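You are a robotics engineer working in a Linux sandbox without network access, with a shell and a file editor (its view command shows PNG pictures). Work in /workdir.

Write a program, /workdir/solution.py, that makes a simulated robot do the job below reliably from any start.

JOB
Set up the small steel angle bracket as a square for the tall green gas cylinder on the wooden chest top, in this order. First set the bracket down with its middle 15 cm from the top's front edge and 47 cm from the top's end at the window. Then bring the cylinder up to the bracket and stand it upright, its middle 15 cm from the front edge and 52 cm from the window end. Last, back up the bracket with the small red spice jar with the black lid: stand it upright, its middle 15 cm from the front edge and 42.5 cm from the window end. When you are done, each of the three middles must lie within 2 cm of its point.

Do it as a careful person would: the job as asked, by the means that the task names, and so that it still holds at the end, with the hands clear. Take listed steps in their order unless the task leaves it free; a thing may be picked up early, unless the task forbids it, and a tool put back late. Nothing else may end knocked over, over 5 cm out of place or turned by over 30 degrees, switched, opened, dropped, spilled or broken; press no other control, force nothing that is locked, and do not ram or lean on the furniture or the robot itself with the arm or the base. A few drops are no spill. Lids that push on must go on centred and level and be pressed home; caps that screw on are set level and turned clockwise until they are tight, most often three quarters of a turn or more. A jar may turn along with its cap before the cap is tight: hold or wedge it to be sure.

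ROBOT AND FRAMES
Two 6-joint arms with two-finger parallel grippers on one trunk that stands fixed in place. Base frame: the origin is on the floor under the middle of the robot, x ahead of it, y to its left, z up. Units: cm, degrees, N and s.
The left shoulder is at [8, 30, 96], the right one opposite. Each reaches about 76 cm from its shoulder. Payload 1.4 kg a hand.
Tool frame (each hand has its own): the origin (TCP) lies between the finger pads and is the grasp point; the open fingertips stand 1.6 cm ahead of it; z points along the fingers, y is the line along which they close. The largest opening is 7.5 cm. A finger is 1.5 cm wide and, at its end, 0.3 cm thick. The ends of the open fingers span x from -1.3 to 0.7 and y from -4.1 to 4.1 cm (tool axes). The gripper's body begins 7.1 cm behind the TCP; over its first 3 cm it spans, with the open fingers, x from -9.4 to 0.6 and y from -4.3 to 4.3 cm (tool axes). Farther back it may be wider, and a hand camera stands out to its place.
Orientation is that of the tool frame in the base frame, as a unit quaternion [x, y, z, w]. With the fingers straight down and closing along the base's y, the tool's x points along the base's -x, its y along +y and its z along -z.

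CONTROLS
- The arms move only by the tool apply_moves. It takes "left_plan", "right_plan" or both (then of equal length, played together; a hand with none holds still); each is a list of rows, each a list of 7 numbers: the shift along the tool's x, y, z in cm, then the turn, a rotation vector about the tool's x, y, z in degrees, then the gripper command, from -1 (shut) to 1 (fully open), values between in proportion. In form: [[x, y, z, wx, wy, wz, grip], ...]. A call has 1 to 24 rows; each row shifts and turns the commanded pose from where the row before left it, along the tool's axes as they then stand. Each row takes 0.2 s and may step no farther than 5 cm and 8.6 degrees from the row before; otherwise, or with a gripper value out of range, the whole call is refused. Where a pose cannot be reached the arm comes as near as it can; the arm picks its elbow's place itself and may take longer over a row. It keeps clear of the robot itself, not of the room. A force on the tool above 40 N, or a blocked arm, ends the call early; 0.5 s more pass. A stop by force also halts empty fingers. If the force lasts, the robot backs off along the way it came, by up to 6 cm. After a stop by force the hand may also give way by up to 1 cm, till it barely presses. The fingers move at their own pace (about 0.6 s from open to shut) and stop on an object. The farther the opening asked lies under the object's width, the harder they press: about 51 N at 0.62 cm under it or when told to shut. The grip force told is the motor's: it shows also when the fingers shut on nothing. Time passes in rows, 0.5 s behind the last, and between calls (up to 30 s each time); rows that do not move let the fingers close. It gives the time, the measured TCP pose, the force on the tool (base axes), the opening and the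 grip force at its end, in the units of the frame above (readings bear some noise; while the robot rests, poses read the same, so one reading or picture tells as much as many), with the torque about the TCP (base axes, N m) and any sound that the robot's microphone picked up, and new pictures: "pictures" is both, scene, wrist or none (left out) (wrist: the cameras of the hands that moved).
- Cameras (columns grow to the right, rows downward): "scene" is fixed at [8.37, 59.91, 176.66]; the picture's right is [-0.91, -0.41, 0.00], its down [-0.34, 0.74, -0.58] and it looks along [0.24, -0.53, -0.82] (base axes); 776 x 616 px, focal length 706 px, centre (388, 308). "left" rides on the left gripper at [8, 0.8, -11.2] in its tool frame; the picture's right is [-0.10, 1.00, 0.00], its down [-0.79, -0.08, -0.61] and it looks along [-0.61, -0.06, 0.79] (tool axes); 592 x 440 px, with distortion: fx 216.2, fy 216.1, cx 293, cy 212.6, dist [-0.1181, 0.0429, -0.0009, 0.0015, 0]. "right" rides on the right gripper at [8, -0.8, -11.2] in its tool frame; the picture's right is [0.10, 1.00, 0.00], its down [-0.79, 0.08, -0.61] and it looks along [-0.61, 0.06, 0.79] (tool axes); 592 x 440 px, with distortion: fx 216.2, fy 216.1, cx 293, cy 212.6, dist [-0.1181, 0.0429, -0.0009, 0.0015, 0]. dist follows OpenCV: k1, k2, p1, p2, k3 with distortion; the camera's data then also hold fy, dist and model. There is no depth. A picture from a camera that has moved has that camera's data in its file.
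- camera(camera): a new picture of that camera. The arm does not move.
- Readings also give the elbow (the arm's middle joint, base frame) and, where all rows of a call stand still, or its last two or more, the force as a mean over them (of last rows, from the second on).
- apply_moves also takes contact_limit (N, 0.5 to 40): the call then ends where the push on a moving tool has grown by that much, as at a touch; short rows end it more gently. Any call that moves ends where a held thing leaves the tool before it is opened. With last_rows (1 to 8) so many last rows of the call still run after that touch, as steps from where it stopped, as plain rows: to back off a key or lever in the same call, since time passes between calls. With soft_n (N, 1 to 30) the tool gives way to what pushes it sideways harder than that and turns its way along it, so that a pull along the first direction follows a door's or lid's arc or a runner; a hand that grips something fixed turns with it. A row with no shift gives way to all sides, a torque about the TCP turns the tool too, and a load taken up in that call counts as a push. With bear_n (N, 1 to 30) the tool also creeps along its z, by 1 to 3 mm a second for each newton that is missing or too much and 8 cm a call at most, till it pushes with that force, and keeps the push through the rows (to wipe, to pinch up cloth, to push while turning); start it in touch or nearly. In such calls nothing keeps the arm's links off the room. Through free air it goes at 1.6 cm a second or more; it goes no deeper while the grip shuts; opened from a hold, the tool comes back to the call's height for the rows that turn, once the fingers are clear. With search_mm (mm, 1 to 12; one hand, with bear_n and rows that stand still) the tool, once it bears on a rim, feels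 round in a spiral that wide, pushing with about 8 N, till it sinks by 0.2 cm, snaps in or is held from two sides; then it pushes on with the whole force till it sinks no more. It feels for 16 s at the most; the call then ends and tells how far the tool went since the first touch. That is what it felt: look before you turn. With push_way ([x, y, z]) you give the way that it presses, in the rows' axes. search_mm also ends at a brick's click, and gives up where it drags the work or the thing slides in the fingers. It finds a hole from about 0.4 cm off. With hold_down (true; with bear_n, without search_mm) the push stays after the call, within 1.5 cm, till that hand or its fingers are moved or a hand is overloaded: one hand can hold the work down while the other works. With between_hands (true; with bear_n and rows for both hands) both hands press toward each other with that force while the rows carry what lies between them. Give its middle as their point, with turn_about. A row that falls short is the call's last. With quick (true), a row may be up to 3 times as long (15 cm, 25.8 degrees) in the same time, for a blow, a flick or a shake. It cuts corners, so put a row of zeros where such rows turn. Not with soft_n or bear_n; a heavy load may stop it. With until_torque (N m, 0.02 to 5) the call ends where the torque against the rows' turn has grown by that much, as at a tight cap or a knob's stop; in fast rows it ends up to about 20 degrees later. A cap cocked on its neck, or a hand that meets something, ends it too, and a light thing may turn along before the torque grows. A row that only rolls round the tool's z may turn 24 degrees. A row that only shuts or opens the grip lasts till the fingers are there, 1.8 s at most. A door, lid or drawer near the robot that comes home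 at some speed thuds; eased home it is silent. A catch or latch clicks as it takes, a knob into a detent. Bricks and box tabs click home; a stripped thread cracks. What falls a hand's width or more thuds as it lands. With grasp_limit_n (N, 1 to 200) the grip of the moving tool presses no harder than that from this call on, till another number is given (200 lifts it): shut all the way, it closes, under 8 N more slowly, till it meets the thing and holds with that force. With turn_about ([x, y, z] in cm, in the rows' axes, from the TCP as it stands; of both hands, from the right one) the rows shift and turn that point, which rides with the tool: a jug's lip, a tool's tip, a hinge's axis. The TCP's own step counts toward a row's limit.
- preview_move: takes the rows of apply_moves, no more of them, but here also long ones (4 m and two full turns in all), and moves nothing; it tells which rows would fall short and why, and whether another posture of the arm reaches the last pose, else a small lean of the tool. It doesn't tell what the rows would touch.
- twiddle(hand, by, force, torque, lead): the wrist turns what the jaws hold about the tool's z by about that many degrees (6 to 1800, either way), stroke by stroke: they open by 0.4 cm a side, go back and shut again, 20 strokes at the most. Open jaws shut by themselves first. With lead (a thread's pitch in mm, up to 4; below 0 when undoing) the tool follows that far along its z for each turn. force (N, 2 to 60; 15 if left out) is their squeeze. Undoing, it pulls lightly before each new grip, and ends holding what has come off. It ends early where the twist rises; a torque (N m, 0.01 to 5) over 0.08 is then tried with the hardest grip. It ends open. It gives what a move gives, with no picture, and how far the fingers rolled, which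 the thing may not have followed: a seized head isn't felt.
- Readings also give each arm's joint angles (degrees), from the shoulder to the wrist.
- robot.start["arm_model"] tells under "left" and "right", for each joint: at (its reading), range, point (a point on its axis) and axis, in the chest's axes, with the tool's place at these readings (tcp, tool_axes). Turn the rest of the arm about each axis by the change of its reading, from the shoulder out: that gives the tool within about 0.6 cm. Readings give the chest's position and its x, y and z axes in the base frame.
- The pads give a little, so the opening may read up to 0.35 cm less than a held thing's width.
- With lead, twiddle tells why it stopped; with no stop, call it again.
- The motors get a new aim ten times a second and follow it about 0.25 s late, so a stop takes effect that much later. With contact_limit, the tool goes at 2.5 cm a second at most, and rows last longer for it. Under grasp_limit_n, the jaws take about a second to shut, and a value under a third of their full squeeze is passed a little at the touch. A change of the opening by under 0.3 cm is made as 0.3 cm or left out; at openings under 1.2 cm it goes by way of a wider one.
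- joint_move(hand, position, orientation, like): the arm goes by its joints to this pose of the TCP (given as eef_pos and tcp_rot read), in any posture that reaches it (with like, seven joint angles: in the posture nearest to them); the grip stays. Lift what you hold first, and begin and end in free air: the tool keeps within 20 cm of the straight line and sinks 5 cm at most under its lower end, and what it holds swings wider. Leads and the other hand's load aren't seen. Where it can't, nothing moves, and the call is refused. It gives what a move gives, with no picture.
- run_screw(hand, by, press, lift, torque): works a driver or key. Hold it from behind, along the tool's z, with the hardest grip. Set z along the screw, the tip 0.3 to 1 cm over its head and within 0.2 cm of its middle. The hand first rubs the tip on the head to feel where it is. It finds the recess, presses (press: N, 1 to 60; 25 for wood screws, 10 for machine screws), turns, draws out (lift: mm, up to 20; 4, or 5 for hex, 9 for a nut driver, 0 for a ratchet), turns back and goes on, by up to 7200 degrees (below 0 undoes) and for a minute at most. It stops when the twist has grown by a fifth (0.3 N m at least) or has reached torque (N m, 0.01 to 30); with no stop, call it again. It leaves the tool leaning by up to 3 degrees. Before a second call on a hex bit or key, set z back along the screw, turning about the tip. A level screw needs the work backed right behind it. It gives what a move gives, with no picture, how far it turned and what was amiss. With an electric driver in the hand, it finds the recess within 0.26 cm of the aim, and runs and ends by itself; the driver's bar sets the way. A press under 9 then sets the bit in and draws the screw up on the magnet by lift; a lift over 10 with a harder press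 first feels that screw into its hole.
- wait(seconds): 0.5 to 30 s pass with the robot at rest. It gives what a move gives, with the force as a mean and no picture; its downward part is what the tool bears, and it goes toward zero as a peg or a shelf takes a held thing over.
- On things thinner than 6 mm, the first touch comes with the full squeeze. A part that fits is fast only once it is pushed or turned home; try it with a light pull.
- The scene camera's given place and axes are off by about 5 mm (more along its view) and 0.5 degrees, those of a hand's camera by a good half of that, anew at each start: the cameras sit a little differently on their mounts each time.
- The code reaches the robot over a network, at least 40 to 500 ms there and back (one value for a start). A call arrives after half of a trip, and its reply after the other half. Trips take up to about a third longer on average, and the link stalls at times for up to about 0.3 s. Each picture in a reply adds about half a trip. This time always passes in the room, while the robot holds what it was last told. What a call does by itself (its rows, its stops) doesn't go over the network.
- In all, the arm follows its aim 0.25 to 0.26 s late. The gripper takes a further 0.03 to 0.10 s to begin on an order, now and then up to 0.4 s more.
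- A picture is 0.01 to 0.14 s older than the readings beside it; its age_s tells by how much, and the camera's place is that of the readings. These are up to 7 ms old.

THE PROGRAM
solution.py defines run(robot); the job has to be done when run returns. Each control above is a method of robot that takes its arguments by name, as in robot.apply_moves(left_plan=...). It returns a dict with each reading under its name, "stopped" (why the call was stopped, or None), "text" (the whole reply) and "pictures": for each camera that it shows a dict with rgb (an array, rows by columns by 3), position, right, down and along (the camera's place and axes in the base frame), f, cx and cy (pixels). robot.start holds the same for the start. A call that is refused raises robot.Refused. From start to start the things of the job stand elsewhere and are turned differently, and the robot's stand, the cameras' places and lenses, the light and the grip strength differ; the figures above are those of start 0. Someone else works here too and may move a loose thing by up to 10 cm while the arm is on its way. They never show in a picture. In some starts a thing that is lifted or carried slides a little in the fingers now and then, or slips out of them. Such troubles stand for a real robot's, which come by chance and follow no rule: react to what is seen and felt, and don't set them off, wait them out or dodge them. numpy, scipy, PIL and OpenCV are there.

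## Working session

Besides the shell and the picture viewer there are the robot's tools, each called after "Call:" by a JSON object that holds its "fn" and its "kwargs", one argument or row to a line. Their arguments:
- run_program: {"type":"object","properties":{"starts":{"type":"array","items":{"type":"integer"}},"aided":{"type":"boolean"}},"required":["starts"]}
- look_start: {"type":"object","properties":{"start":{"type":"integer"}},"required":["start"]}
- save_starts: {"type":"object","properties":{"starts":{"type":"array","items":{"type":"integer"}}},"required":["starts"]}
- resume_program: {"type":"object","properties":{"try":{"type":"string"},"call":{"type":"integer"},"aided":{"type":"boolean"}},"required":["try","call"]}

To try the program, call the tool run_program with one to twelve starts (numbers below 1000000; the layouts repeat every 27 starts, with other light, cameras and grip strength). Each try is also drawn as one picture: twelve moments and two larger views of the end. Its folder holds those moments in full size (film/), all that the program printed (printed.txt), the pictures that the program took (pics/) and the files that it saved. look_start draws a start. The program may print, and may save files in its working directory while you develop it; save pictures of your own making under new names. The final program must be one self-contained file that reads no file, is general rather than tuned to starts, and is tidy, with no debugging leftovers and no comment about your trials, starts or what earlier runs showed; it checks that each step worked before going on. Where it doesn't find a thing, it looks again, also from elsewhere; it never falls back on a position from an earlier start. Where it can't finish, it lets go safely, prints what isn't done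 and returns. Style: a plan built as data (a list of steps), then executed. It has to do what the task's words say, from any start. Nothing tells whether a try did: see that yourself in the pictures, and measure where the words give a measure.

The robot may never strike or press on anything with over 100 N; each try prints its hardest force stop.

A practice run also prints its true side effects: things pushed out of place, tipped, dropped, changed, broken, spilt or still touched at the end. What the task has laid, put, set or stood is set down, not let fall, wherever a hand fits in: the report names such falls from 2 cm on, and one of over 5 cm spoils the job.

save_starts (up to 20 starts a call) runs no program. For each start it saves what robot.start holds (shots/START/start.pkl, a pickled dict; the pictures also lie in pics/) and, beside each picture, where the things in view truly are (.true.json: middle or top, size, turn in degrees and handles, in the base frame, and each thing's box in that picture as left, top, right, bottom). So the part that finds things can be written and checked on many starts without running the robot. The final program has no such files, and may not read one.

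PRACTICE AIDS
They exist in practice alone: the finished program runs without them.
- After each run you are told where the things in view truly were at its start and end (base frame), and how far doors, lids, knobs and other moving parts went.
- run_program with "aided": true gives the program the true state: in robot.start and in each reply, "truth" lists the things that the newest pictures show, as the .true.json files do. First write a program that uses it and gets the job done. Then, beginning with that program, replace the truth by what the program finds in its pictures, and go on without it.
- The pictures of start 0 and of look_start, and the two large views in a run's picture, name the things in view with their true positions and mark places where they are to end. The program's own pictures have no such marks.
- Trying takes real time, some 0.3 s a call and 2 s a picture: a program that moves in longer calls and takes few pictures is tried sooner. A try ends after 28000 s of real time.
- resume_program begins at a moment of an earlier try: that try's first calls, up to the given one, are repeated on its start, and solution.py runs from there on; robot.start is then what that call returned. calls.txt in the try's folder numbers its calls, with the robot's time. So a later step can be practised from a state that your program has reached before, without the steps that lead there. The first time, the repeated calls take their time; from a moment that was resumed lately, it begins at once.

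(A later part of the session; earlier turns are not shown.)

View /tmp/m1.png

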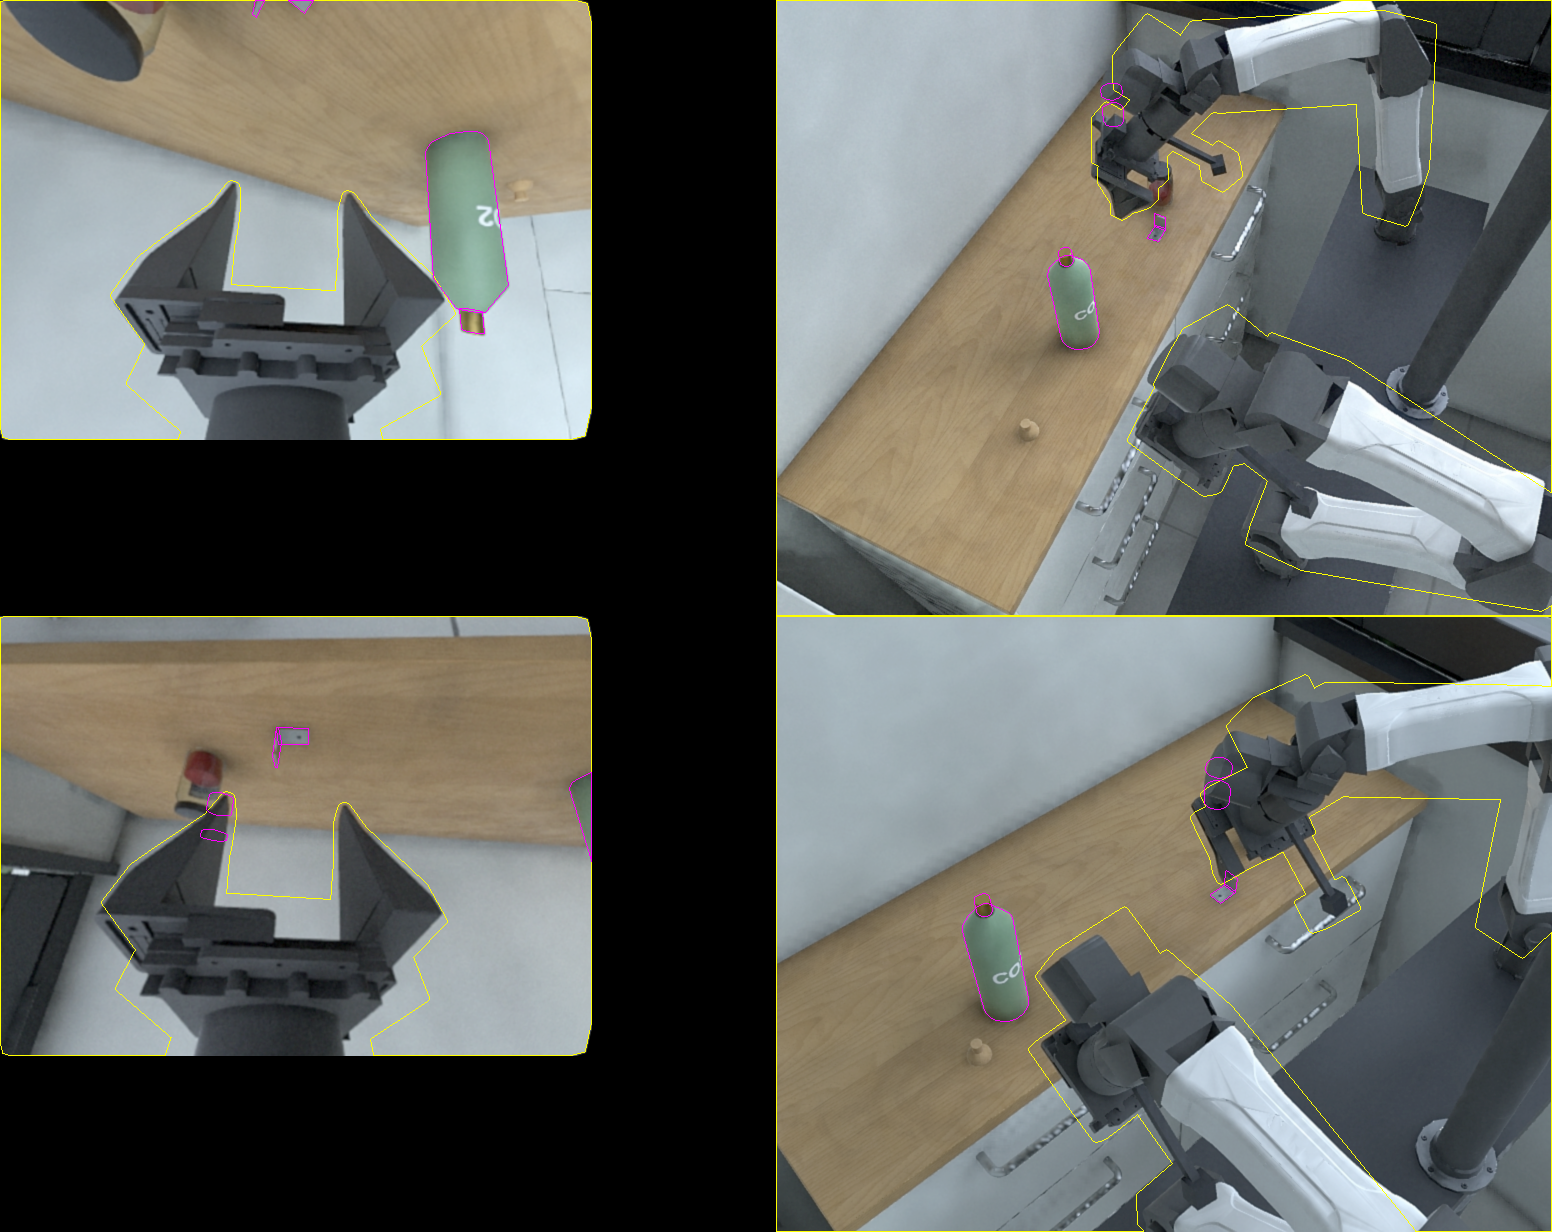

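```bash
cd /workdir/dev; ls; ls src; wc -l src/*; cat src/1_shapes.py src/2_arm.py
```

```text
build.py
common.py
devlog.py
ed.py
errmodel.py
ex1.py
ex2.py
exlib.py
fit0.py
fitdims.pkl
fitdims.py
grip0.py
kin.py
lag.py
montage.py
sol.py
src
t1.py
t2.py
t3.py
t4.py
t5.py
t6.py
t7.py
1_shapes.py
2_arm.py
3_view.py
4_sight.py
5_plan.py
6_work.py
  191 src/1_shapes.py
  114 src/2_arm.py
  202 src/3_view.py
  211 src/4_sight.py
  163 src/5_plan.py
  278 src/6_work.py
 1159 total
"""Set up the angle bracket, the gas cylinder and the spice jar in a row on the chest top.

The scene camera measures the top's edges and the things on it. The hand cameras measure
where the hands truly are. Each thing is carried low over the top, set down, and measured
again. Units are cm, degrees and N; poses are 4 x 4 matrices.
"""

import itertools
from dataclasses import dataclass, replace

import cv2
import numpy as np
from scipy.optimize import least_squares, minimize
from scipy.spatial.transform import Rotation

TOP_Z, TOP_DEPTH, TOP_LENGTH, TOP_THICKNESS = 88.5, 37.0, 102.0, 2.4
UP = np.array([0.0, 0.0, 1.0])
FULL_OPENING = 7.5


class Trouble(Exception):
    """A step did not go as planned."""


# ---------------------------------------------------------------- geometry

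def frame(place=(0, 0, 0), turn=(0, 0, 0)):
    """The pose at a place, turned by a rotation vector."""
    pose = np.eye(4)
    pose[:3, :3] = cv2.Rodrigues(np.radians(np.asarray(turn, float)))[0]
    pose[:3, 3] = place
    return pose


def inverse(pose):
    return np.linalg.inv(pose)


def placed(pose, points):
    return points @ pose[:3, :3].T + pose[:3, 3]


def turn_of(pose):
    return Rotation.from_matrix(pose[:3, :3]).as_rotvec(degrees=True)


def nudged(pose, shift=(0, 0, 0), turn=(0, 0, 0)):
    """The pose shifted along the base's axes and turned about its own origin."""
    result = frame(turn=turn) @ pose
    result[:3, 3] = pose[:3, 3] + shift
    return result


def difference(start, end):
    """The shift and the turn with which nudged() takes start to end."""
    return end[:3, 3] - start[:3, 3], turn_of(end @ inverse(start))


def between(start, end, step, turn_step):
    """Poses on the straight way from start to end, without the start."""
    shift, turn = difference(start, end)
    count = int(max(np.linalg.norm(shift) / step, np.linalg.norm(turn) / turn_step)) + 1
    return [nudged(start, shift * k / count, turn * k / count) for k in range(1, count + 1)]


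def bearing(vector):
    return np.degrees(np.arctan2(vector[1], vector[0]))


def wrapped(angle, period=360):
    return (angle + period / 2) % period - period / 2


def tool_pose(place, heading, tilt):
    """Fingers that close horizontally and lean by tilt from straight down toward heading."""
    return frame(place, (0, 0, heading)) @ frame(turn=(0, 180 - tilt, 0))


def ramp(value, low, high):
    return np.clip((value - low) / (high - low), 0, 1).astype(np.float32)


def lathe(*profile):
    """Points of a round solid about z from its (height, radius) pairs."""
    angles = np.linspace(0, 2 * np.pi, 24, endpoint=False)
    return np.array([[r * np.cos(a), r * np.sin(a), z] for z, r in profile for a in angles])


def box(xs, ys, zs):
    return np.array(list(itertools.product(xs, ys, zs)), float)


def wedge(first, second, spacing=1.2):
    """Points that fill the solid between two rectangles, each given as (xs, ys, z)."""
    def cuts(ends):
        return np.linspace(0, 1, int(np.abs(np.diff(ends)).max() / spacing) + 2)

    xs, ys, zs = (np.array(pair, float) for pair in zip(first, second))
    u, v, w = (part.ravel() for part in np.meshgrid(cuts(xs), cuts(ys), cuts(zs)))
    x, y = (np.outer(1 - w, ends[0]) + np.outer(w, ends[1]) for ends in (xs, ys))
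    return np.c_[x[:, 0] * (1 - u) + x[:, 1] * u, y[:, 0] * (1 - v) + y[:, 1] * v,
                 zs[0] * (1 - w) + zs[1] * w]


def block(xs, ys, zs, spacing=1.2):
    return wedge((xs, ys, zs[0]), (xs, ys, zs[1]), spacing)


# ---------------------------------------------------------------- shapes

@dataclass(frozen=True, eq=False)
class Shape:
    """A thing about its middle, with z up when it stands."""
    name: str
    height: float
    core: tuple     # half sides of a rectangle; grown by the radius, it is the footprint
    radius: float
    parts: tuple    # (colour, corner points) of the convex parts that show, the most telling first
    solids: tuple   # corner points of the convex solids that it fills

    @property
    def round(self):
        return not any(self.core)


_CYLINDER_BODY = lathe((-9.7, 2.65), (-9.3, 2.85), (5.3, 2.85), (7.9, 1.05))
_CYLINDER_VALVE = lathe((7.9, 0.85), (9.7, 0.85))
_BRACKET_FOOT = box((-1.5, 1.5), (-1, 1), (-1.5, -1.3))
_BRACKET_LEG = box((-1.5, -1.3), (-1, 1), (-1.5, 1.5))
_KNOB_HEAD = lathe((-1.3, 1.0), (-0.7, 1.5), (-0.1, 1.0))
_KNOB_STEM = lathe((-0.1, 0.7), (1.3, 0.7))

CYLINDER = Shape("gas cylinder", 19.4, (0, 0), 2.9,
                 parts=(("green", _CYLINDER_BODY), ("brass", _CYLINDER_VALVE)),
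                 solids=(_CYLINDER_BODY, _CYLINDER_VALVE))
JAR = Shape("spice jar", 7.5, (0, 0), 2.2,
            parts=(("red", lathe((-3.15, 1.93), (-0.7, 1.93))),
                   ("black", lathe((2.95, 1.92), (3.7, 1.92)))),
            solids=(lathe((-3.75, 2.2), (2.2, 2.2), (3.75, 1.95)),))
BRACKET = Shape("angle bracket", 3.0, (1.5, 1.0), 0.0,
                parts=(("steel", _BRACKET_FOOT), ("mirror", _BRACKET_LEG)),
                solids=(_BRACKET_FOOT, _BRACKET_LEG))
KNOB = Shape("wooden knob", 2.6, (0, 0), 1.5,
             parts=(("pale", _KNOB_HEAD), ("pale", _KNOB_STEM)),
             solids=(_KNOB_HEAD, _KNOB_STEM))

# A finger's sections from its tip backward: x range, thickness, z.
FINGER = (((-0.9, 0.5), 0.35, 1.5), ((-2.6, 0.5), 0.8, -1.1),
          ((-7.6, 0.5), 2.65, -5.1), ((-7.6, 0.5), 2.65, -6.6))
FINGER_PIECES = [wedge((xs, (0.05, t), z), (next_xs, (0.05, next_t), next_z))
                 for (xs, t, z), (next_xs, next_t, next_z) in zip(FINGER, FINGER[1:])]
HAND_BODY = [block((-9.4, 0.6), (-4.3, 4.3), (-6.6, -9.5), 2.0),
             block((-7.4, -1.4), (-3.0, 3.0), (-9.0, -20.0), 3.0)]
HAND_CAMERA = [block((7.0, 10.6), (-2.2, 2.2), (-10.4, -14.0), 2.0),
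               block((-1.4, 7.0), (-1.3, 1.3), (-12.0, -13.4), 2.0)]


def hand_pieces(opening, camera=True):
    """The hand's convex pieces as points in the tool frame."""
    fingers = [(piece + (0, opening / 2, 0)) * (1, side, 1)
               for piece in FINGER_PIECES for side in (1, -1)]
    return fingers + HAND_BODY + (HAND_CAMERA if camera else [])


def standing(shape, spot, yaw=0.0):
    return frame((spot[0], spot[1], TOP_Z + shape.height / 2), (0, 0, yaw))


def body(shape, pose):
    return [placed(pose, solid) for solid in shape.solids]


def lean(pose):
    """The angle by which a thing is off upright."""
    return np.degrees(np.arccos(np.clip(pose[2, 2], -1, 1)))


def underside(shape, pose):
    """How far the thing's lowest point is above the top."""
    return np.concatenate(body(shape, pose))[:, 2].min() - TOP_Z


def gap(points, shape, pose):
    """The least distance from the points to the envelope of a thing."""
    local = (points - pose[:3, 3]) @ pose[:3, :3]
    across = np.hypot(*np.maximum(np.abs(local[:, :2]) - shape.core, 0).T) - shape.radius
    along = np.abs(local[:, 2]) - shape.height / 2
    outside = np.hypot(np.maximum(across, 0), np.maximum(along, 0))
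    return (outside + np.minimum(np.maximum(across, along), 0)).min()


# ---------------------------------------------------------------- arm model

class Arm:
    """One arm's kinematics, with what pictures have told about its reading errors.

    The error terms are six fixed joint offsets, a shift of the whole arm, and six terms
    of joint play that hold only from one look to the next.
    """

    JOINTS = [0, 1, 3, 4, 5, 6]
    ERROR_SPREAD = np.array([0.7, 0.7, 0.7, 3.0, 2.5, 2.5, 2.0, 2.0, 1.0])
    PLAY_SPREAD = np.array([0.15, 0.2, 0.2, 0.5, 0.4, 0.4])

    def __init__(self, side, start):
        model, chest = start["arm_model"][side], np.array(start["chest position"])
        self.side = side
        self.zero = np.array(model["at"])[self.JOINTS]
        self.limits = np.array(model["range"])[self.JOINTS]
        self.points = np.array(model["point"])[self.JOINTS] + chest
        self.axes = np.array(model["axis"])[self.JOINTS]
        self.tool = frame(model["tcp"] + chest)
        self.tool[:3, :3] = Rotation.from_matrix(np.transpose(model["tool_axes"])).as_matrix()
        self.errors, self.measured = np.zeros(15), False
        self.doubt = np.diag(np.r_[self.ERROR_SPREAD, self.PLAY_SPREAD] ** 2)
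        self.grip = 1.0                # the gripper's command
        self.held = self.hold = None   # the thing in the fingers and its pose in the tool frame
        self.read(start)
        self.mount = inverse(self.reading) @ camera_pose(start["pictures"][side])

    def read(self, reply):
        self.joints = np.array(reply[f"{self.side}_joint angles"])[self.JOINTS]
        self.opening = reply[f"{self.side}_width"]
        self.reading = self.chain(self.joints)[0]

    def chain(self, joints):
        """The tool's pose and each joint's point and axis, free of errors."""
        motion, points, axes = np.eye(4), [], []
        for point, axis, angle in zip(self.points, self.axes, joints - self.zero):
            points.append(placed(motion, point))
            axes.append(motion[:3, :3] @ axis)
            swing = frame(turn=axis * angle)
            swing[:3, 3] = point - swing[:3, :3] @ point
            motion = motion @ swing
        return motion @ self.tool, np.array(points), np.array(axes)

    def true_chain(self, joints):
        tool, points, axes = self.chain(joints + self.errors[:6] + self.errors[9:])
        return nudged(tool, self.errors[6:9]), points + self.errors[6:9], axes

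    @property
    def pose(self):
        """Where the tool truly is."""
        return self.true_chain(self.joints)[0]

    @staticmethod
    def jacobian(place, points, axes):
        return np.r_[np.radians(np.cross(axes, place - points)).T, axes.T]

    def solve(self, pose, seed=None):
        """The joint readings that truly put the tool at the pose, or None."""
        joints = self.zero if seed is None else seed
        weights = np.repeat([1.0, 0.35], 3)
        for _ in range(30):
            tool, points, axes = self.true_chain(joints)
            miss = np.concatenate(difference(tool, pose)) * weights
            if np.linalg.norm(miss) < 0.02:
                return joints
            slopes = self.jacobian(tool[:3, 3], points, axes) * weights[:, None]
            step = np.linalg.solve(slopes.T @ slopes + 2e-4 * np.eye(6), slopes.T @ miss)
            joints = np.clip(joints + step * min(1, 25 / np.abs(step).max()), *self.limits.T)
        return None

    def slack(self, joints):
        """How many degrees the joints have to spare; negative where the camera meets the arm."""
        tool, points, _ = self.chain(joints)
        upper_arm = np.r_[np.linspace(points[0], points[1], 3), np.linspace(points[1], points[2], 9)]
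        if np.linalg.norm(upper_arm - placed(tool, HAND_CAMERA[0].mean(0)), axis=1).min() < 7:
            return -1.0
        spare = np.minimum(joints - self.limits[:, 0], self.limits[:, 1] - joints)
        return min(spare.min(), joints[2] - 20)

    def links(self, joints):
        """The upper arm, the forearm and the wrist as points."""
        _, points, axes = self.true_chain(joints)
        cube = box(*[(-3.3, 3.3)] * 3)
        motor = points[4] + np.outer((-5, 5), axes[4])
        return [(np.linspace(a, b, 8)[:, None] + cube).reshape(-1, 3)
                for a, b in (points[1:3], points[2:4], points[3:5], motor)]

    def pieces(self, whole):
        """Convex pieces of the hand where it truly is; if whole, with its camera and the arm."""
        pose = self.pose
        hand = [placed(pose, piece) for piece in hand_pieces(self.opening, whole)]
        return hand + (self.links(self.joints) if whole else [])

    def expect(self):
        """The hand camera's likely pose, its doubt, and how the error terms move it."""
        self.errors[9:] = self.doubt[9:] = self.doubt[:, 9:] = 0
        self.doubt[9:, 9:] = np.diag((self.PLAY_SPREAD * (3 if self.held is CYLINDER else 1)) ** 2)
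        tool, points, axes = self.true_chain(self.joints)
        camera = tool @ self.mount
        by_joints = self.jacobian(camera[:3, 3], points, axes)
        slopes = np.c_[by_joints, np.eye(6)[:, :3], by_joints]
        return camera, slopes @ self.doubt @ slopes.T, slopes

    def learn(self, slopes, correction, doubt_left):
        """Takes a measured correction of the camera's pose into the error terms."""
        doubt = slopes @ self.doubt @ slopes.T
        gain = self.doubt @ slopes.T @ np.linalg.inv(doubt)
        self.errors += gain @ correction
        self.doubt -= gain @ (doubt - doubt_left) @ gain.T
        self.measured = True
```

```bash
cd /workdir/dev; cat src/3_view.py src/4_sight.py
```

```text
# ---------------------------------------------------------------- pictures

def camera_pose(picture):
    pose = frame(picture["position"])
    axes = np.c_[picture["right"], picture["down"], picture["along"]]
    pose[:3, :3] = Rotation.from_matrix(axes).as_matrix()
    return pose


def sample(image, pixels):
    """The image's values at a two-dimensional array of pixels; zero beyond its border."""
    return cv2.remap(image, pixels.astype(np.float32), None, cv2.INTER_LINEAR)


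class View:
    """A picture free of distortion, with its camera's pose and its colours sorted out."""

    def __init__(self, picture):
        self.pose = camera_pose(picture)
        self.focus = np.array([picture["f"], picture.get("fy", picture["f"])])
        self.centre = np.array([picture["cx"], picture["cy"]])
        rgb = np.asarray(picture["rgb"], np.float32)
        self.free = np.ones(rgb.shape[:2], np.float32)
        if picture.get("dist") is not None:
            lens = np.r_[np.c_[np.diag(self.focus), self.centre], [[0, 0, 1]]]
            rgb, self.free = (cv2.undistort(image, lens, np.asarray(picture["dist"], float))
                              for image in (rgb, self.free))
        self.rgb = cv2.GaussianBlur(rgb, (0, 0), 0.6)

        # Hues count from the wood's own hue, which cancels the camera's colour cast.
        red, light, blue = np.moveaxis(np.log(self.rgb + 6), 2, 0)
        red, blue = red - light, blue - light
        wooden = (red - blue > 0.3) & (red > 0.05) & (blue < -0.15)
        if wooden.any():
            red, blue, light = (part - np.median(part[wooden]) for part in (red, blue, light))
        green = -red - 0.62 * blue
        self.light, self.grey = light, blue - red
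        self.plain = ramp(np.abs(green), 0.24, 0.14)
        self.colours = {
            "wood": ramp(self.grey, 0.48, 0.2) * self.plain,
            "green": ramp(green, 0.1, 0.22) * ramp(red, -0.1, -0.18),
            "brass": ramp(blue, -0.06, -0.18) * ramp(green, 0.06, 0.13),
            "red": ramp(green, -0.12, -0.3),
            "dark": ramp(light, -0.15, -0.5) * ramp(self.grey, 0.15, 0.35) * self.plain,
        }

    def project(self, points, pose=None):
        """The pixels and the depths of points."""
        pose = self.pose if pose is None else pose
        local = (points - pose[:3, 3]) @ pose[:3, :3]
        depth = local[..., 2]
        return local[..., :2] / np.maximum(depth, 0.5)[..., None] * self.focus + self.centre, depth

    def at(self, image, points):
        """What an image of this view holds at a two-dimensional array of points."""
        pixels, depth = self.project(points)
        return sample(image, pixels) * (depth > 2)

    def cover(self, pieces, margin=0):
        """The mask of the pixels that convex pieces cover, grown by margin pixels."""
        mask = np.zeros(self.free.shape, np.uint8)
        for points in pieces:
            pixels, depth = self.project(points)
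            if np.count_nonzero(depth > 1) > 2:
                cv2.fillConvexPoly(mask, cv2.convexHull(np.rint(pixels[depth > 1]).astype(np.int32)), 1)
        grow = cv2.dilate if margin > 0 else cv2.erode
        disc = cv2.getStructuringElement(cv2.MORPH_ELLIPSE, (2 * abs(margin) + 1,) * 2)
        return grow(mask, disc).astype(np.float32)

    def weigh(self, top):
        """For each part's colour, how each pixel speaks for it (up to 1) or against it (-1)."""
        self.on_top = on_top = self.cover([top.surface], -1)
        wood = self.colours["wood"] * on_top * self.free + 1e-4
        share = cv2.blur(wood, (35, 35))
        grey, light = (part - cv2.blur(part * wood, (35, 35)) / share for part in (self.grey, self.light))
        steel = ramp(grey, 0.12, 0.42) * self.plain
        mirror = np.maximum(ramp(grey, 0.06, 0.24), ramp(np.abs(light), 0.1, 0.34)) * self.plain
        black = np.where(on_top, ramp(grey, 0.2, 0.5) * ramp(light, 0.35, 0.1), ramp(self.light, -0.4, -0.8))
        self.evidence = {
            "green": 2 * self.colours["green"] - 1,
            "brass": 2 * self.colours["brass"] - 1,
            "red": self.colours["red"] - self.colours["wood"],
            "black": 2 * black * self.plain - 1,
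            "steel": (2 * steel - 1) * on_top,
            "mirror": (2 * mirror - 1) * on_top,
            "pale": (3 * ramp(light, 0.1, 0.24) * self.colours["wood"] - 0.3) * on_top,
        }

    def match(self, shape, pose, free):
        """For each part of a thing, the picture's evidence and its area in sight and in all."""
        parts = [(colour, *self.project(placed(pose, points))) for colour, points in shape.parts]
        left, totals = 1.0, np.zeros((len(parts), 3))
        corners = np.concatenate([pixels for _, pixels, _ in parts])
        low = np.maximum(corners.min(0).astype(int) - 1, 0)
        high = np.minimum(corners.max(0).astype(int) + 3, free.shape[::-1])
        if min(depth.min() for _, _, depth in parts) < 2 or (high <= low).any():
            return totals
        stride = int(np.sqrt(np.prod(high - low)) / 70) + 1
        window = np.s_[low[1]:high[1]:stride, low[0]:high[0]:stride]
        rows, columns = (np.arange(s.start, s.stop, stride, dtype=np.float32) for s in window)
        for index, (colour, pixels, _) in sorted(enumerate(parts), key=lambda part: part[1][2].mean()):
            hull = cv2.convexHull(pixels.astype(np.float32))[:, 0]
            sides = np.roll(hull, -1, 0) - hull
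            sides /= np.hypot(*sides.T)[:, None] + 1e-9
            inside = ((sides[:, :1] * (rows - hull[:, 1:]))[:, :, None]
                      - (sides[:, 1:] * (columns - hull[:, :1]))[:, None, :]).min(0)
            mask = np.clip(0.5 + inside / stride, 0, 1) * left
            seen = mask * free[window]
            totals[index] = (seen * self.evidence[colour][window]).sum(), seen.sum(), mask.sum()
            left = left - mask
        return totals * stride ** 2

    def outline(self, points, pose):
        """A convex solid's outline: points on it, and for each a point a little farther inside."""
        pixels, depth = self.project(points, pose)
        if depth.min() < 2:
            return points[:0], points[:0], points[:0]
        order = cv2.convexHull(pixels.astype(np.float32), returnPoints=False)[:, 0]
        order = np.r_[order, order[0]]
        way = np.r_[0, np.cumsum(np.linalg.norm(np.diff(pixels[order], axis=0), axis=1))]
        stops = np.linspace(0, way[-1], int(np.clip(way[-1] / 5, 12, 60)), endpoint=False)
        here, onward = (np.stack([np.interp(s, way, column) for column in points[order].T], 1)
                        for s in (stops, stops + 0.5))
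        return here, onward, np.broadcast_to(points.mean(0), here.shape)

    def find_edges(self, colour, outline, pose, reach):
        """Looks across an outline for the colour's border; gives points, pixels and normals."""
        (here, depth), (onward, _), (inner, _) = (self.project(points, pose) for points in outline)
        normals = (onward - here)[:, ::-1] * (1, -1)
        normals *= np.sign(np.sum(normals * (here - inner), 1))[:, None]
        normals /= np.hypot(*normals.T)[:, None] + 1e-9

        def across(offsets):
            return here[:, None] + offsets[..., None] * normals[:, None]

        line = across(np.arange(-reach - 3, reach + 4))
        windows, free = (np.lib.stride_tricks.sliding_window_view(sample(image, line), 7, axis=1)
                         for image in (self.colours[colour], self.free))
        drop = windows @ np.array([1, 1, 1, 0, -1, -1, -1]) / 3 * free.min(2)
        best = np.argmax(drop - 0.1 * np.abs(np.linspace(-1, 1, 2 * reach + 1)), 1)
        fine = (best - reach)[:, None] + np.arange(-2.5, 2.6, 0.5)
        shades = sample(self.rgb, across(fine))
        steepness = np.sum((shades[:, 2:] - shades[:, :-2]) ** 2, 2)
        steepness = np.maximum(steepness - 0.4 * steepness.max(1, keepdims=True), 1e-6)
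        offsets = np.sum(steepness * fine[:, 1:-1], 1) / steepness.sum(1)
        found = (depth > 2) & (drop[np.arange(len(best)), best] > 0.4)
        return outline[0][found], (here + offsets[:, None] * normals)[found], normals[found]

    def align(self, outlines, doubt, reaches):
        """Corrects the camera's pose until known outlines lie on the picture's edges.

        outlines(pose) gives (colour, outline) pairs. Returns the correction, the doubt
        that is left of it, and the number of edge points that fit.
        """
        start, correction = self.pose, np.zeros(6)
        prior = np.linalg.cholesky(np.linalg.inv(doubt)).T
        for reach in reaches:
            edges = [self.find_edges(colour, outline, self.pose, reach)
                     for colour, outline in outlines(self.pose) if len(outline[0])]
            points, pixels, normals = (np.concatenate(part) for part in zip(*edges))

            def misses(trial):
                moved = self.project(points, nudged(start, trial[:3], trial[3:]))[0]
                return np.sum((moved - pixels) * normals, 1)

            def costs(trial):
                miss = misses(trial) / max(0.7, reach / 6)
                return np.r_[0.5 * np.sign(miss) * np.sqrt(np.log1p(miss ** 2)), prior @ trial]

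            fit = least_squares(costs, correction, max_nfev=15)
            correction = fit.x
            self.pose = nudged(start, correction[:3], correction[3:])
        fitting = np.count_nonzero(np.abs(misses(correction)) < 1.2)
        return correction, np.linalg.inv(fit.jac.T @ fit.jac), fitting


class Top:
    """The chest top, by the corner where its front edge meets its end at the window."""

    def __init__(self, corner):
        self.corner = np.array([corner[0], corner[1], TOP_Z])
        self.surface = self.corner + block((0, TOP_DEPTH), (0, TOP_LENGTH), (0, 0), 3.0)

    def point(self, from_front, from_window):
        return self.corner[:2] + (from_front, from_window)

    def outline(self, pose):
        """The wood's border as seen from the pose, in the form of View.outline."""
        corners = self.corner + np.array([(0, 0, 0), (TOP_DEPTH, 0, 0),
                                          (TOP_DEPTH, TOP_LENGTH, 0), (0, TOP_LENGTH, 0)])
        sides = []
        for start, end in zip(corners, np.roll(corners, -1, 0)):
            length = np.linalg.norm(end - start)
            along = (end - start) / length
            inward = np.cross(UP, along)
            edge = start + np.arange(1.5, length - 1, 1.25)[:, None] * along
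            side_shows = (pose[:3, 3] - start) @ inward < 0
            border = edge - UP * TOP_THICKNESS * side_shows
            sides.append((border, border + 0.1 * along, edge + 0.5 * inward))
        return tuple(np.concatenate(part) for part in zip(*sides))


def level_grid(xs, ys, spacing):
    """Points in the top's plane, as rows along x and columns along y."""
    x, y = np.meshgrid(np.arange(*xs, spacing), np.arange(*ys, spacing), indexing="ij")
    return np.stack([x, y, np.full_like(x, TOP_Z)], 2)


def peaks(heat, count, apart):
    """The indices of the highest positive spots of a map."""
    tops = np.argwhere((heat == cv2.dilate(heat, np.ones((apart, apart)))) & (heat > 0))
    return sorted(map(tuple, tops), key=lambda spot: -heat[spot])[:count]


@dataclass
class Sighting:
    """A pose of a thing and how well the pictures bear it out."""
    pose: np.ndarray
    evidence: float   # pixels that speak for it, less those against it
    telling: float    # the same for its most telling part, in the best view
    area: float       # its pixels that nothing hides
    share: float      # how much of it is in sight in the best view

    @property
    def in_sight(self):
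        return self.share > 0.25

    @property
    def good(self):
        return self.in_sight and self.evidence > max(12, 0.2 * self.area)

    @property
    def refuted(self):
        return self.in_sight and self.evidence < -max(12, 0.4 * self.area)


class Sight:
    """What the cameras have told of the top, the things on it and the arms.

    All places count in the frame of the scene camera as fitted to the top's edges.
    """

    SCENE_DOUBT = np.eye(6)
    MOUNT_DOUBT = np.diag(np.array([0.3, 0.3, 0.2, 0.3, 0.3, 0.3]) ** 2)

    def __init__(self, arms):
        self.arms = arms
        self.top = self.scene_pose = None
        self.poses = {}     # the last known pose of each thing
        self.seen = set()   # the things that the latest look has borne out

    def open_view(self, name, picture):
        """A view in which the robot is masked."""
        view = View(picture)
        if name in self.arms:
            view.pose = self.arms[name].pose @ self.arms[name].mount
        elif self.scene_pose is not None:
            view.pose = self.scene_pose
        for side, arm in self.arms.items():
            margin = 3 if side == name else 2 if arm.measured else 12
            view.free *= 1 - view.cover(arm.pieces(whole=side != name), margin)
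        return view

    def find_top(self, picture):
        """Finds the top and fits the scene camera to it; tells whether that worked."""
        view, spacing = self.open_view("scene", picture), 0.25
        grid = level_grid((10, 110), (-90, 90), spacing)
        wood = view.at((2 * view.colours["wood"] - 1) * view.free, grid)
        slab = np.ones((round(TOP_DEPTH / spacing), round(TOP_LENGTH / spacing)), np.float32)
        for spot in peaks(cv2.matchTemplate(wood, slab, cv2.TM_CCORR), 1, 3):
            top = Top(grid[spot])
            fitting = view.align(lambda pose: [("wood", top.outline(pose))],
                                 self.SCENE_DOUBT, (25, 12, 6, 4, 3))[2]
            if fitting >= 50:
                self.top, self.scene_pose = top, view.pose
        return self.top is not None

    def fit_mount(self, side, picture):
        """Corrects the hand camera's place on the hand by the fingers that it sees."""
        arm, view = self.arms[side], View(picture)
        view.pose = arm.mount
        fingers = hand_pieces(arm.opening)[:4]
        fitting = view.align(lambda pose: [("dark", view.outline(piece, pose)) for piece in fingers],
                             self.MOUNT_DOUBT, (8, 5, 3))[2]
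        if fitting >= 25:
            arm.mount = view.pose

    def fit_arm(self, side, picture):
        """Measures where a hand truly is from the top's edges and the things on it."""
        arm = self.arms[side]
        view = self.open_view(side, picture)
        free = view.free
        view.pose, doubt, slopes = arm.expect()
        if arm.held:
            view.free = free * (1 - view.cover(body(arm.held, arm.pose @ arm.hold), 6))
        marks = [("dark" if colour == "black" else colour, placed(self.poses[shape], points))
                 for shape in (CYLINDER, JAR) if shape in self.seen for colour, points in shape.parts]

        def outlines(pose):
            return [("wood", self.top.outline(pose)),
                    *((colour, view.outline(points, pose)) for colour, points in marks)]

        reaches = (20, 10, 5, 3) if arm.measured else (40, 25, 12, 6, 4, 3)
        correction, doubt_left, fitting = view.align(outlines, doubt, reaches)
        if fitting >= 20:
            arm.learn(slopes, correction, doubt_left)
        view.pose, view.free = arm.pose @ arm.mount, free
        return view

    def look(self, pictures, shapes):
        """Looks for these things in a scene picture and hand pictures of one moment."""
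        holders = [arm for arm in self.arms.values() if arm.held]
        self.poses.update({arm.held: arm.pose @ arm.hold for arm in holders})
        loose = [shape for shape in shapes if all(arm.held is not shape for arm in holders)]
        scene = self.open_view("scene", pictures["scene"])
        scene.weigh(self.top)
        self.seen = {shape for shape in loose if shape in (CYLINDER, JAR) and self.locate(shape, [scene])}
        views = [self.fit_arm(side, pictures[side]) for side in self.arms if side in pictures]
        views.append(self.open_view("scene", pictures["scene"]))
        for view in views:
            view.weigh(self.top)
        self.seen = {arm.held for arm in holders if self.locate_held(arm, views)}
        self.seen |= {shape for shape in loose if self.locate(shape, views)}

    def others(self, shape):
        return {other: pose for other, pose in self.poses.items() if other is not shape}

    def unhidden(self, view, shape, pose=None):
        """The pixels free of the robot and of other things; given a pose, of nearer things."""
        def distance(place):
            return np.linalg.norm(place[:2, 3] - view.pose[:2, 3])

        solids = [solid for other, place in self.others(shape).items() for solid in body(other, place)
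                  if pose is None or distance(place) < distance(pose)]
        return view.free * (1 - view.cover(solids, 1))

    def fit(self, shape, views, pose_of, steps=(), stiffness=0.0):
        """The best Sighting among the poses pose_of(*values), with values starting at zero."""
        values = np.zeros(len(steps))
        frees = [self.unhidden(view, shape, pose_of(*values)) for view in views]

        def matches(trial):
            pose = pose_of(*trial)
            return np.array([view.match(shape, pose, free) for view, free in zip(views, frees)])

        if steps:
            pull = stiffness * matches(values)[..., 1].sum()
            options = dict(initial_simplex=np.r_[[values], np.eye(len(steps))], xatol=0.05, fatol=1)
            values = minimize(lambda units: pull * np.abs(units).sum() - matches(units * steps)[..., 0].sum(),
                              values, method="Nelder-Mead", options=options).x * steps
        evidence, area, whole = matches(values).T
        return Sighting(pose_of(*values), evidence.sum(), evidence[0].max(), area.sum(),
                        (area.sum(0) / (whole.sum(0) + 1)).max())

    def fit_standing(self, shape, views, pose):
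        """The best Sighting of a thing on the top near the pose."""
        if shape.round:
            return self.fit(shape, views, lambda x, y: nudged(pose, (x, y, 0)), (0.4, 0.4))
        return self.fit(shape, views, lambda x, y, yaw: nudged(pose, (x, y, 0), (0, 0, yaw)),
                        (0.3, 0.3, 15))

    def stands_alone(self, shape, views, pose):
        """Whether a thing here is clear of the others; a small one needs bare wood around it."""
        def wood_around(view):
            ring = (view.cover(solids, 7) - view.cover(solids, 3)) * view.on_top
            return (ring * view.free * view.colours["wood"]).sum() / (ring.sum() + 1)

        solids = body(shape, pose)
        return (all(gap(np.concatenate(solids), *other) > -0.5 for other in self.others(shape).items())
                and (shape in (CYLINDER, JAR) or max(map(wood_around, views)) > 0.7))

    def search(self, shape, views):
        """The good Sightings of a thing at the likeliest spots of the whole top."""
        x, y, _ = self.top.corner
        grid, heat = level_grid((x, x + TOP_DEPTH), (y, y + TOP_LENGTH), 0.25), 0
        for view, (colour, points) in itertools.product(views, shape.parts):
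            image = view.evidence[colour] * self.unhidden(view, shape)
            height = points[:, 2].mean() + shape.height / 2
            size = int(4 * np.ptp(points[:, 1]))
            heat = heat + cv2.blur(view.at(image + 0.6 * np.abs(image), grid + UP * height), (size, size))
        yaws = (0,) if shape.round else range(0, 360, 45)
        sightings = [self.fit_standing(shape, views, standing(shape, grid[spot], yaw))
                     for spot in peaks(heat, 3, 17) for yaw in yaws]
        return [sighting for sighting in sightings if sighting.good and sighting.telling > 15
                and self.stands_alone(shape, views, sighting.pose)]

    def locate(self, shape, views):
        """Finds a thing where it was, or else anywhere on the top; tells whether it is seen."""
        last = self.poses.get(shape)
        if last is not None:
            before = self.fit(shape, views, lambda: last)
            if not before.in_sight:
                return False
            near = self.fit_standing(shape, views, last)
            if near.good and np.linalg.norm(near.pose[:3, 3] - last[:3, 3]) < 0.8:
                self.poses[shape] = near.pose
                return True
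        sightings = self.search(shape, views)
        if sightings:
            self.poses[shape] = max(sightings, key=lambda sighting: sighting.evidence).pose
        elif last is not None and before.refuted:
            del self.poses[shape]
        return bool(sightings)

    def locate_held(self, arm, views):
        """Measures how a thing sits between the fingers; tells whether it is seen there."""
        tool, hold = arm.pose, arm.hold
        sighting = self.fit(arm.held, views, lambda x, z, turn: tool @ frame((x, 0, z), (0, turn, 0)) @ hold,
                            (0.4, 0.4, 4), stiffness=0.01)
        if sighting.good:
            arm.hold = inverse(tool) @ sighting.pose
        self.poses[arm.held] = tool @ arm.hold
        return sighting.good
```

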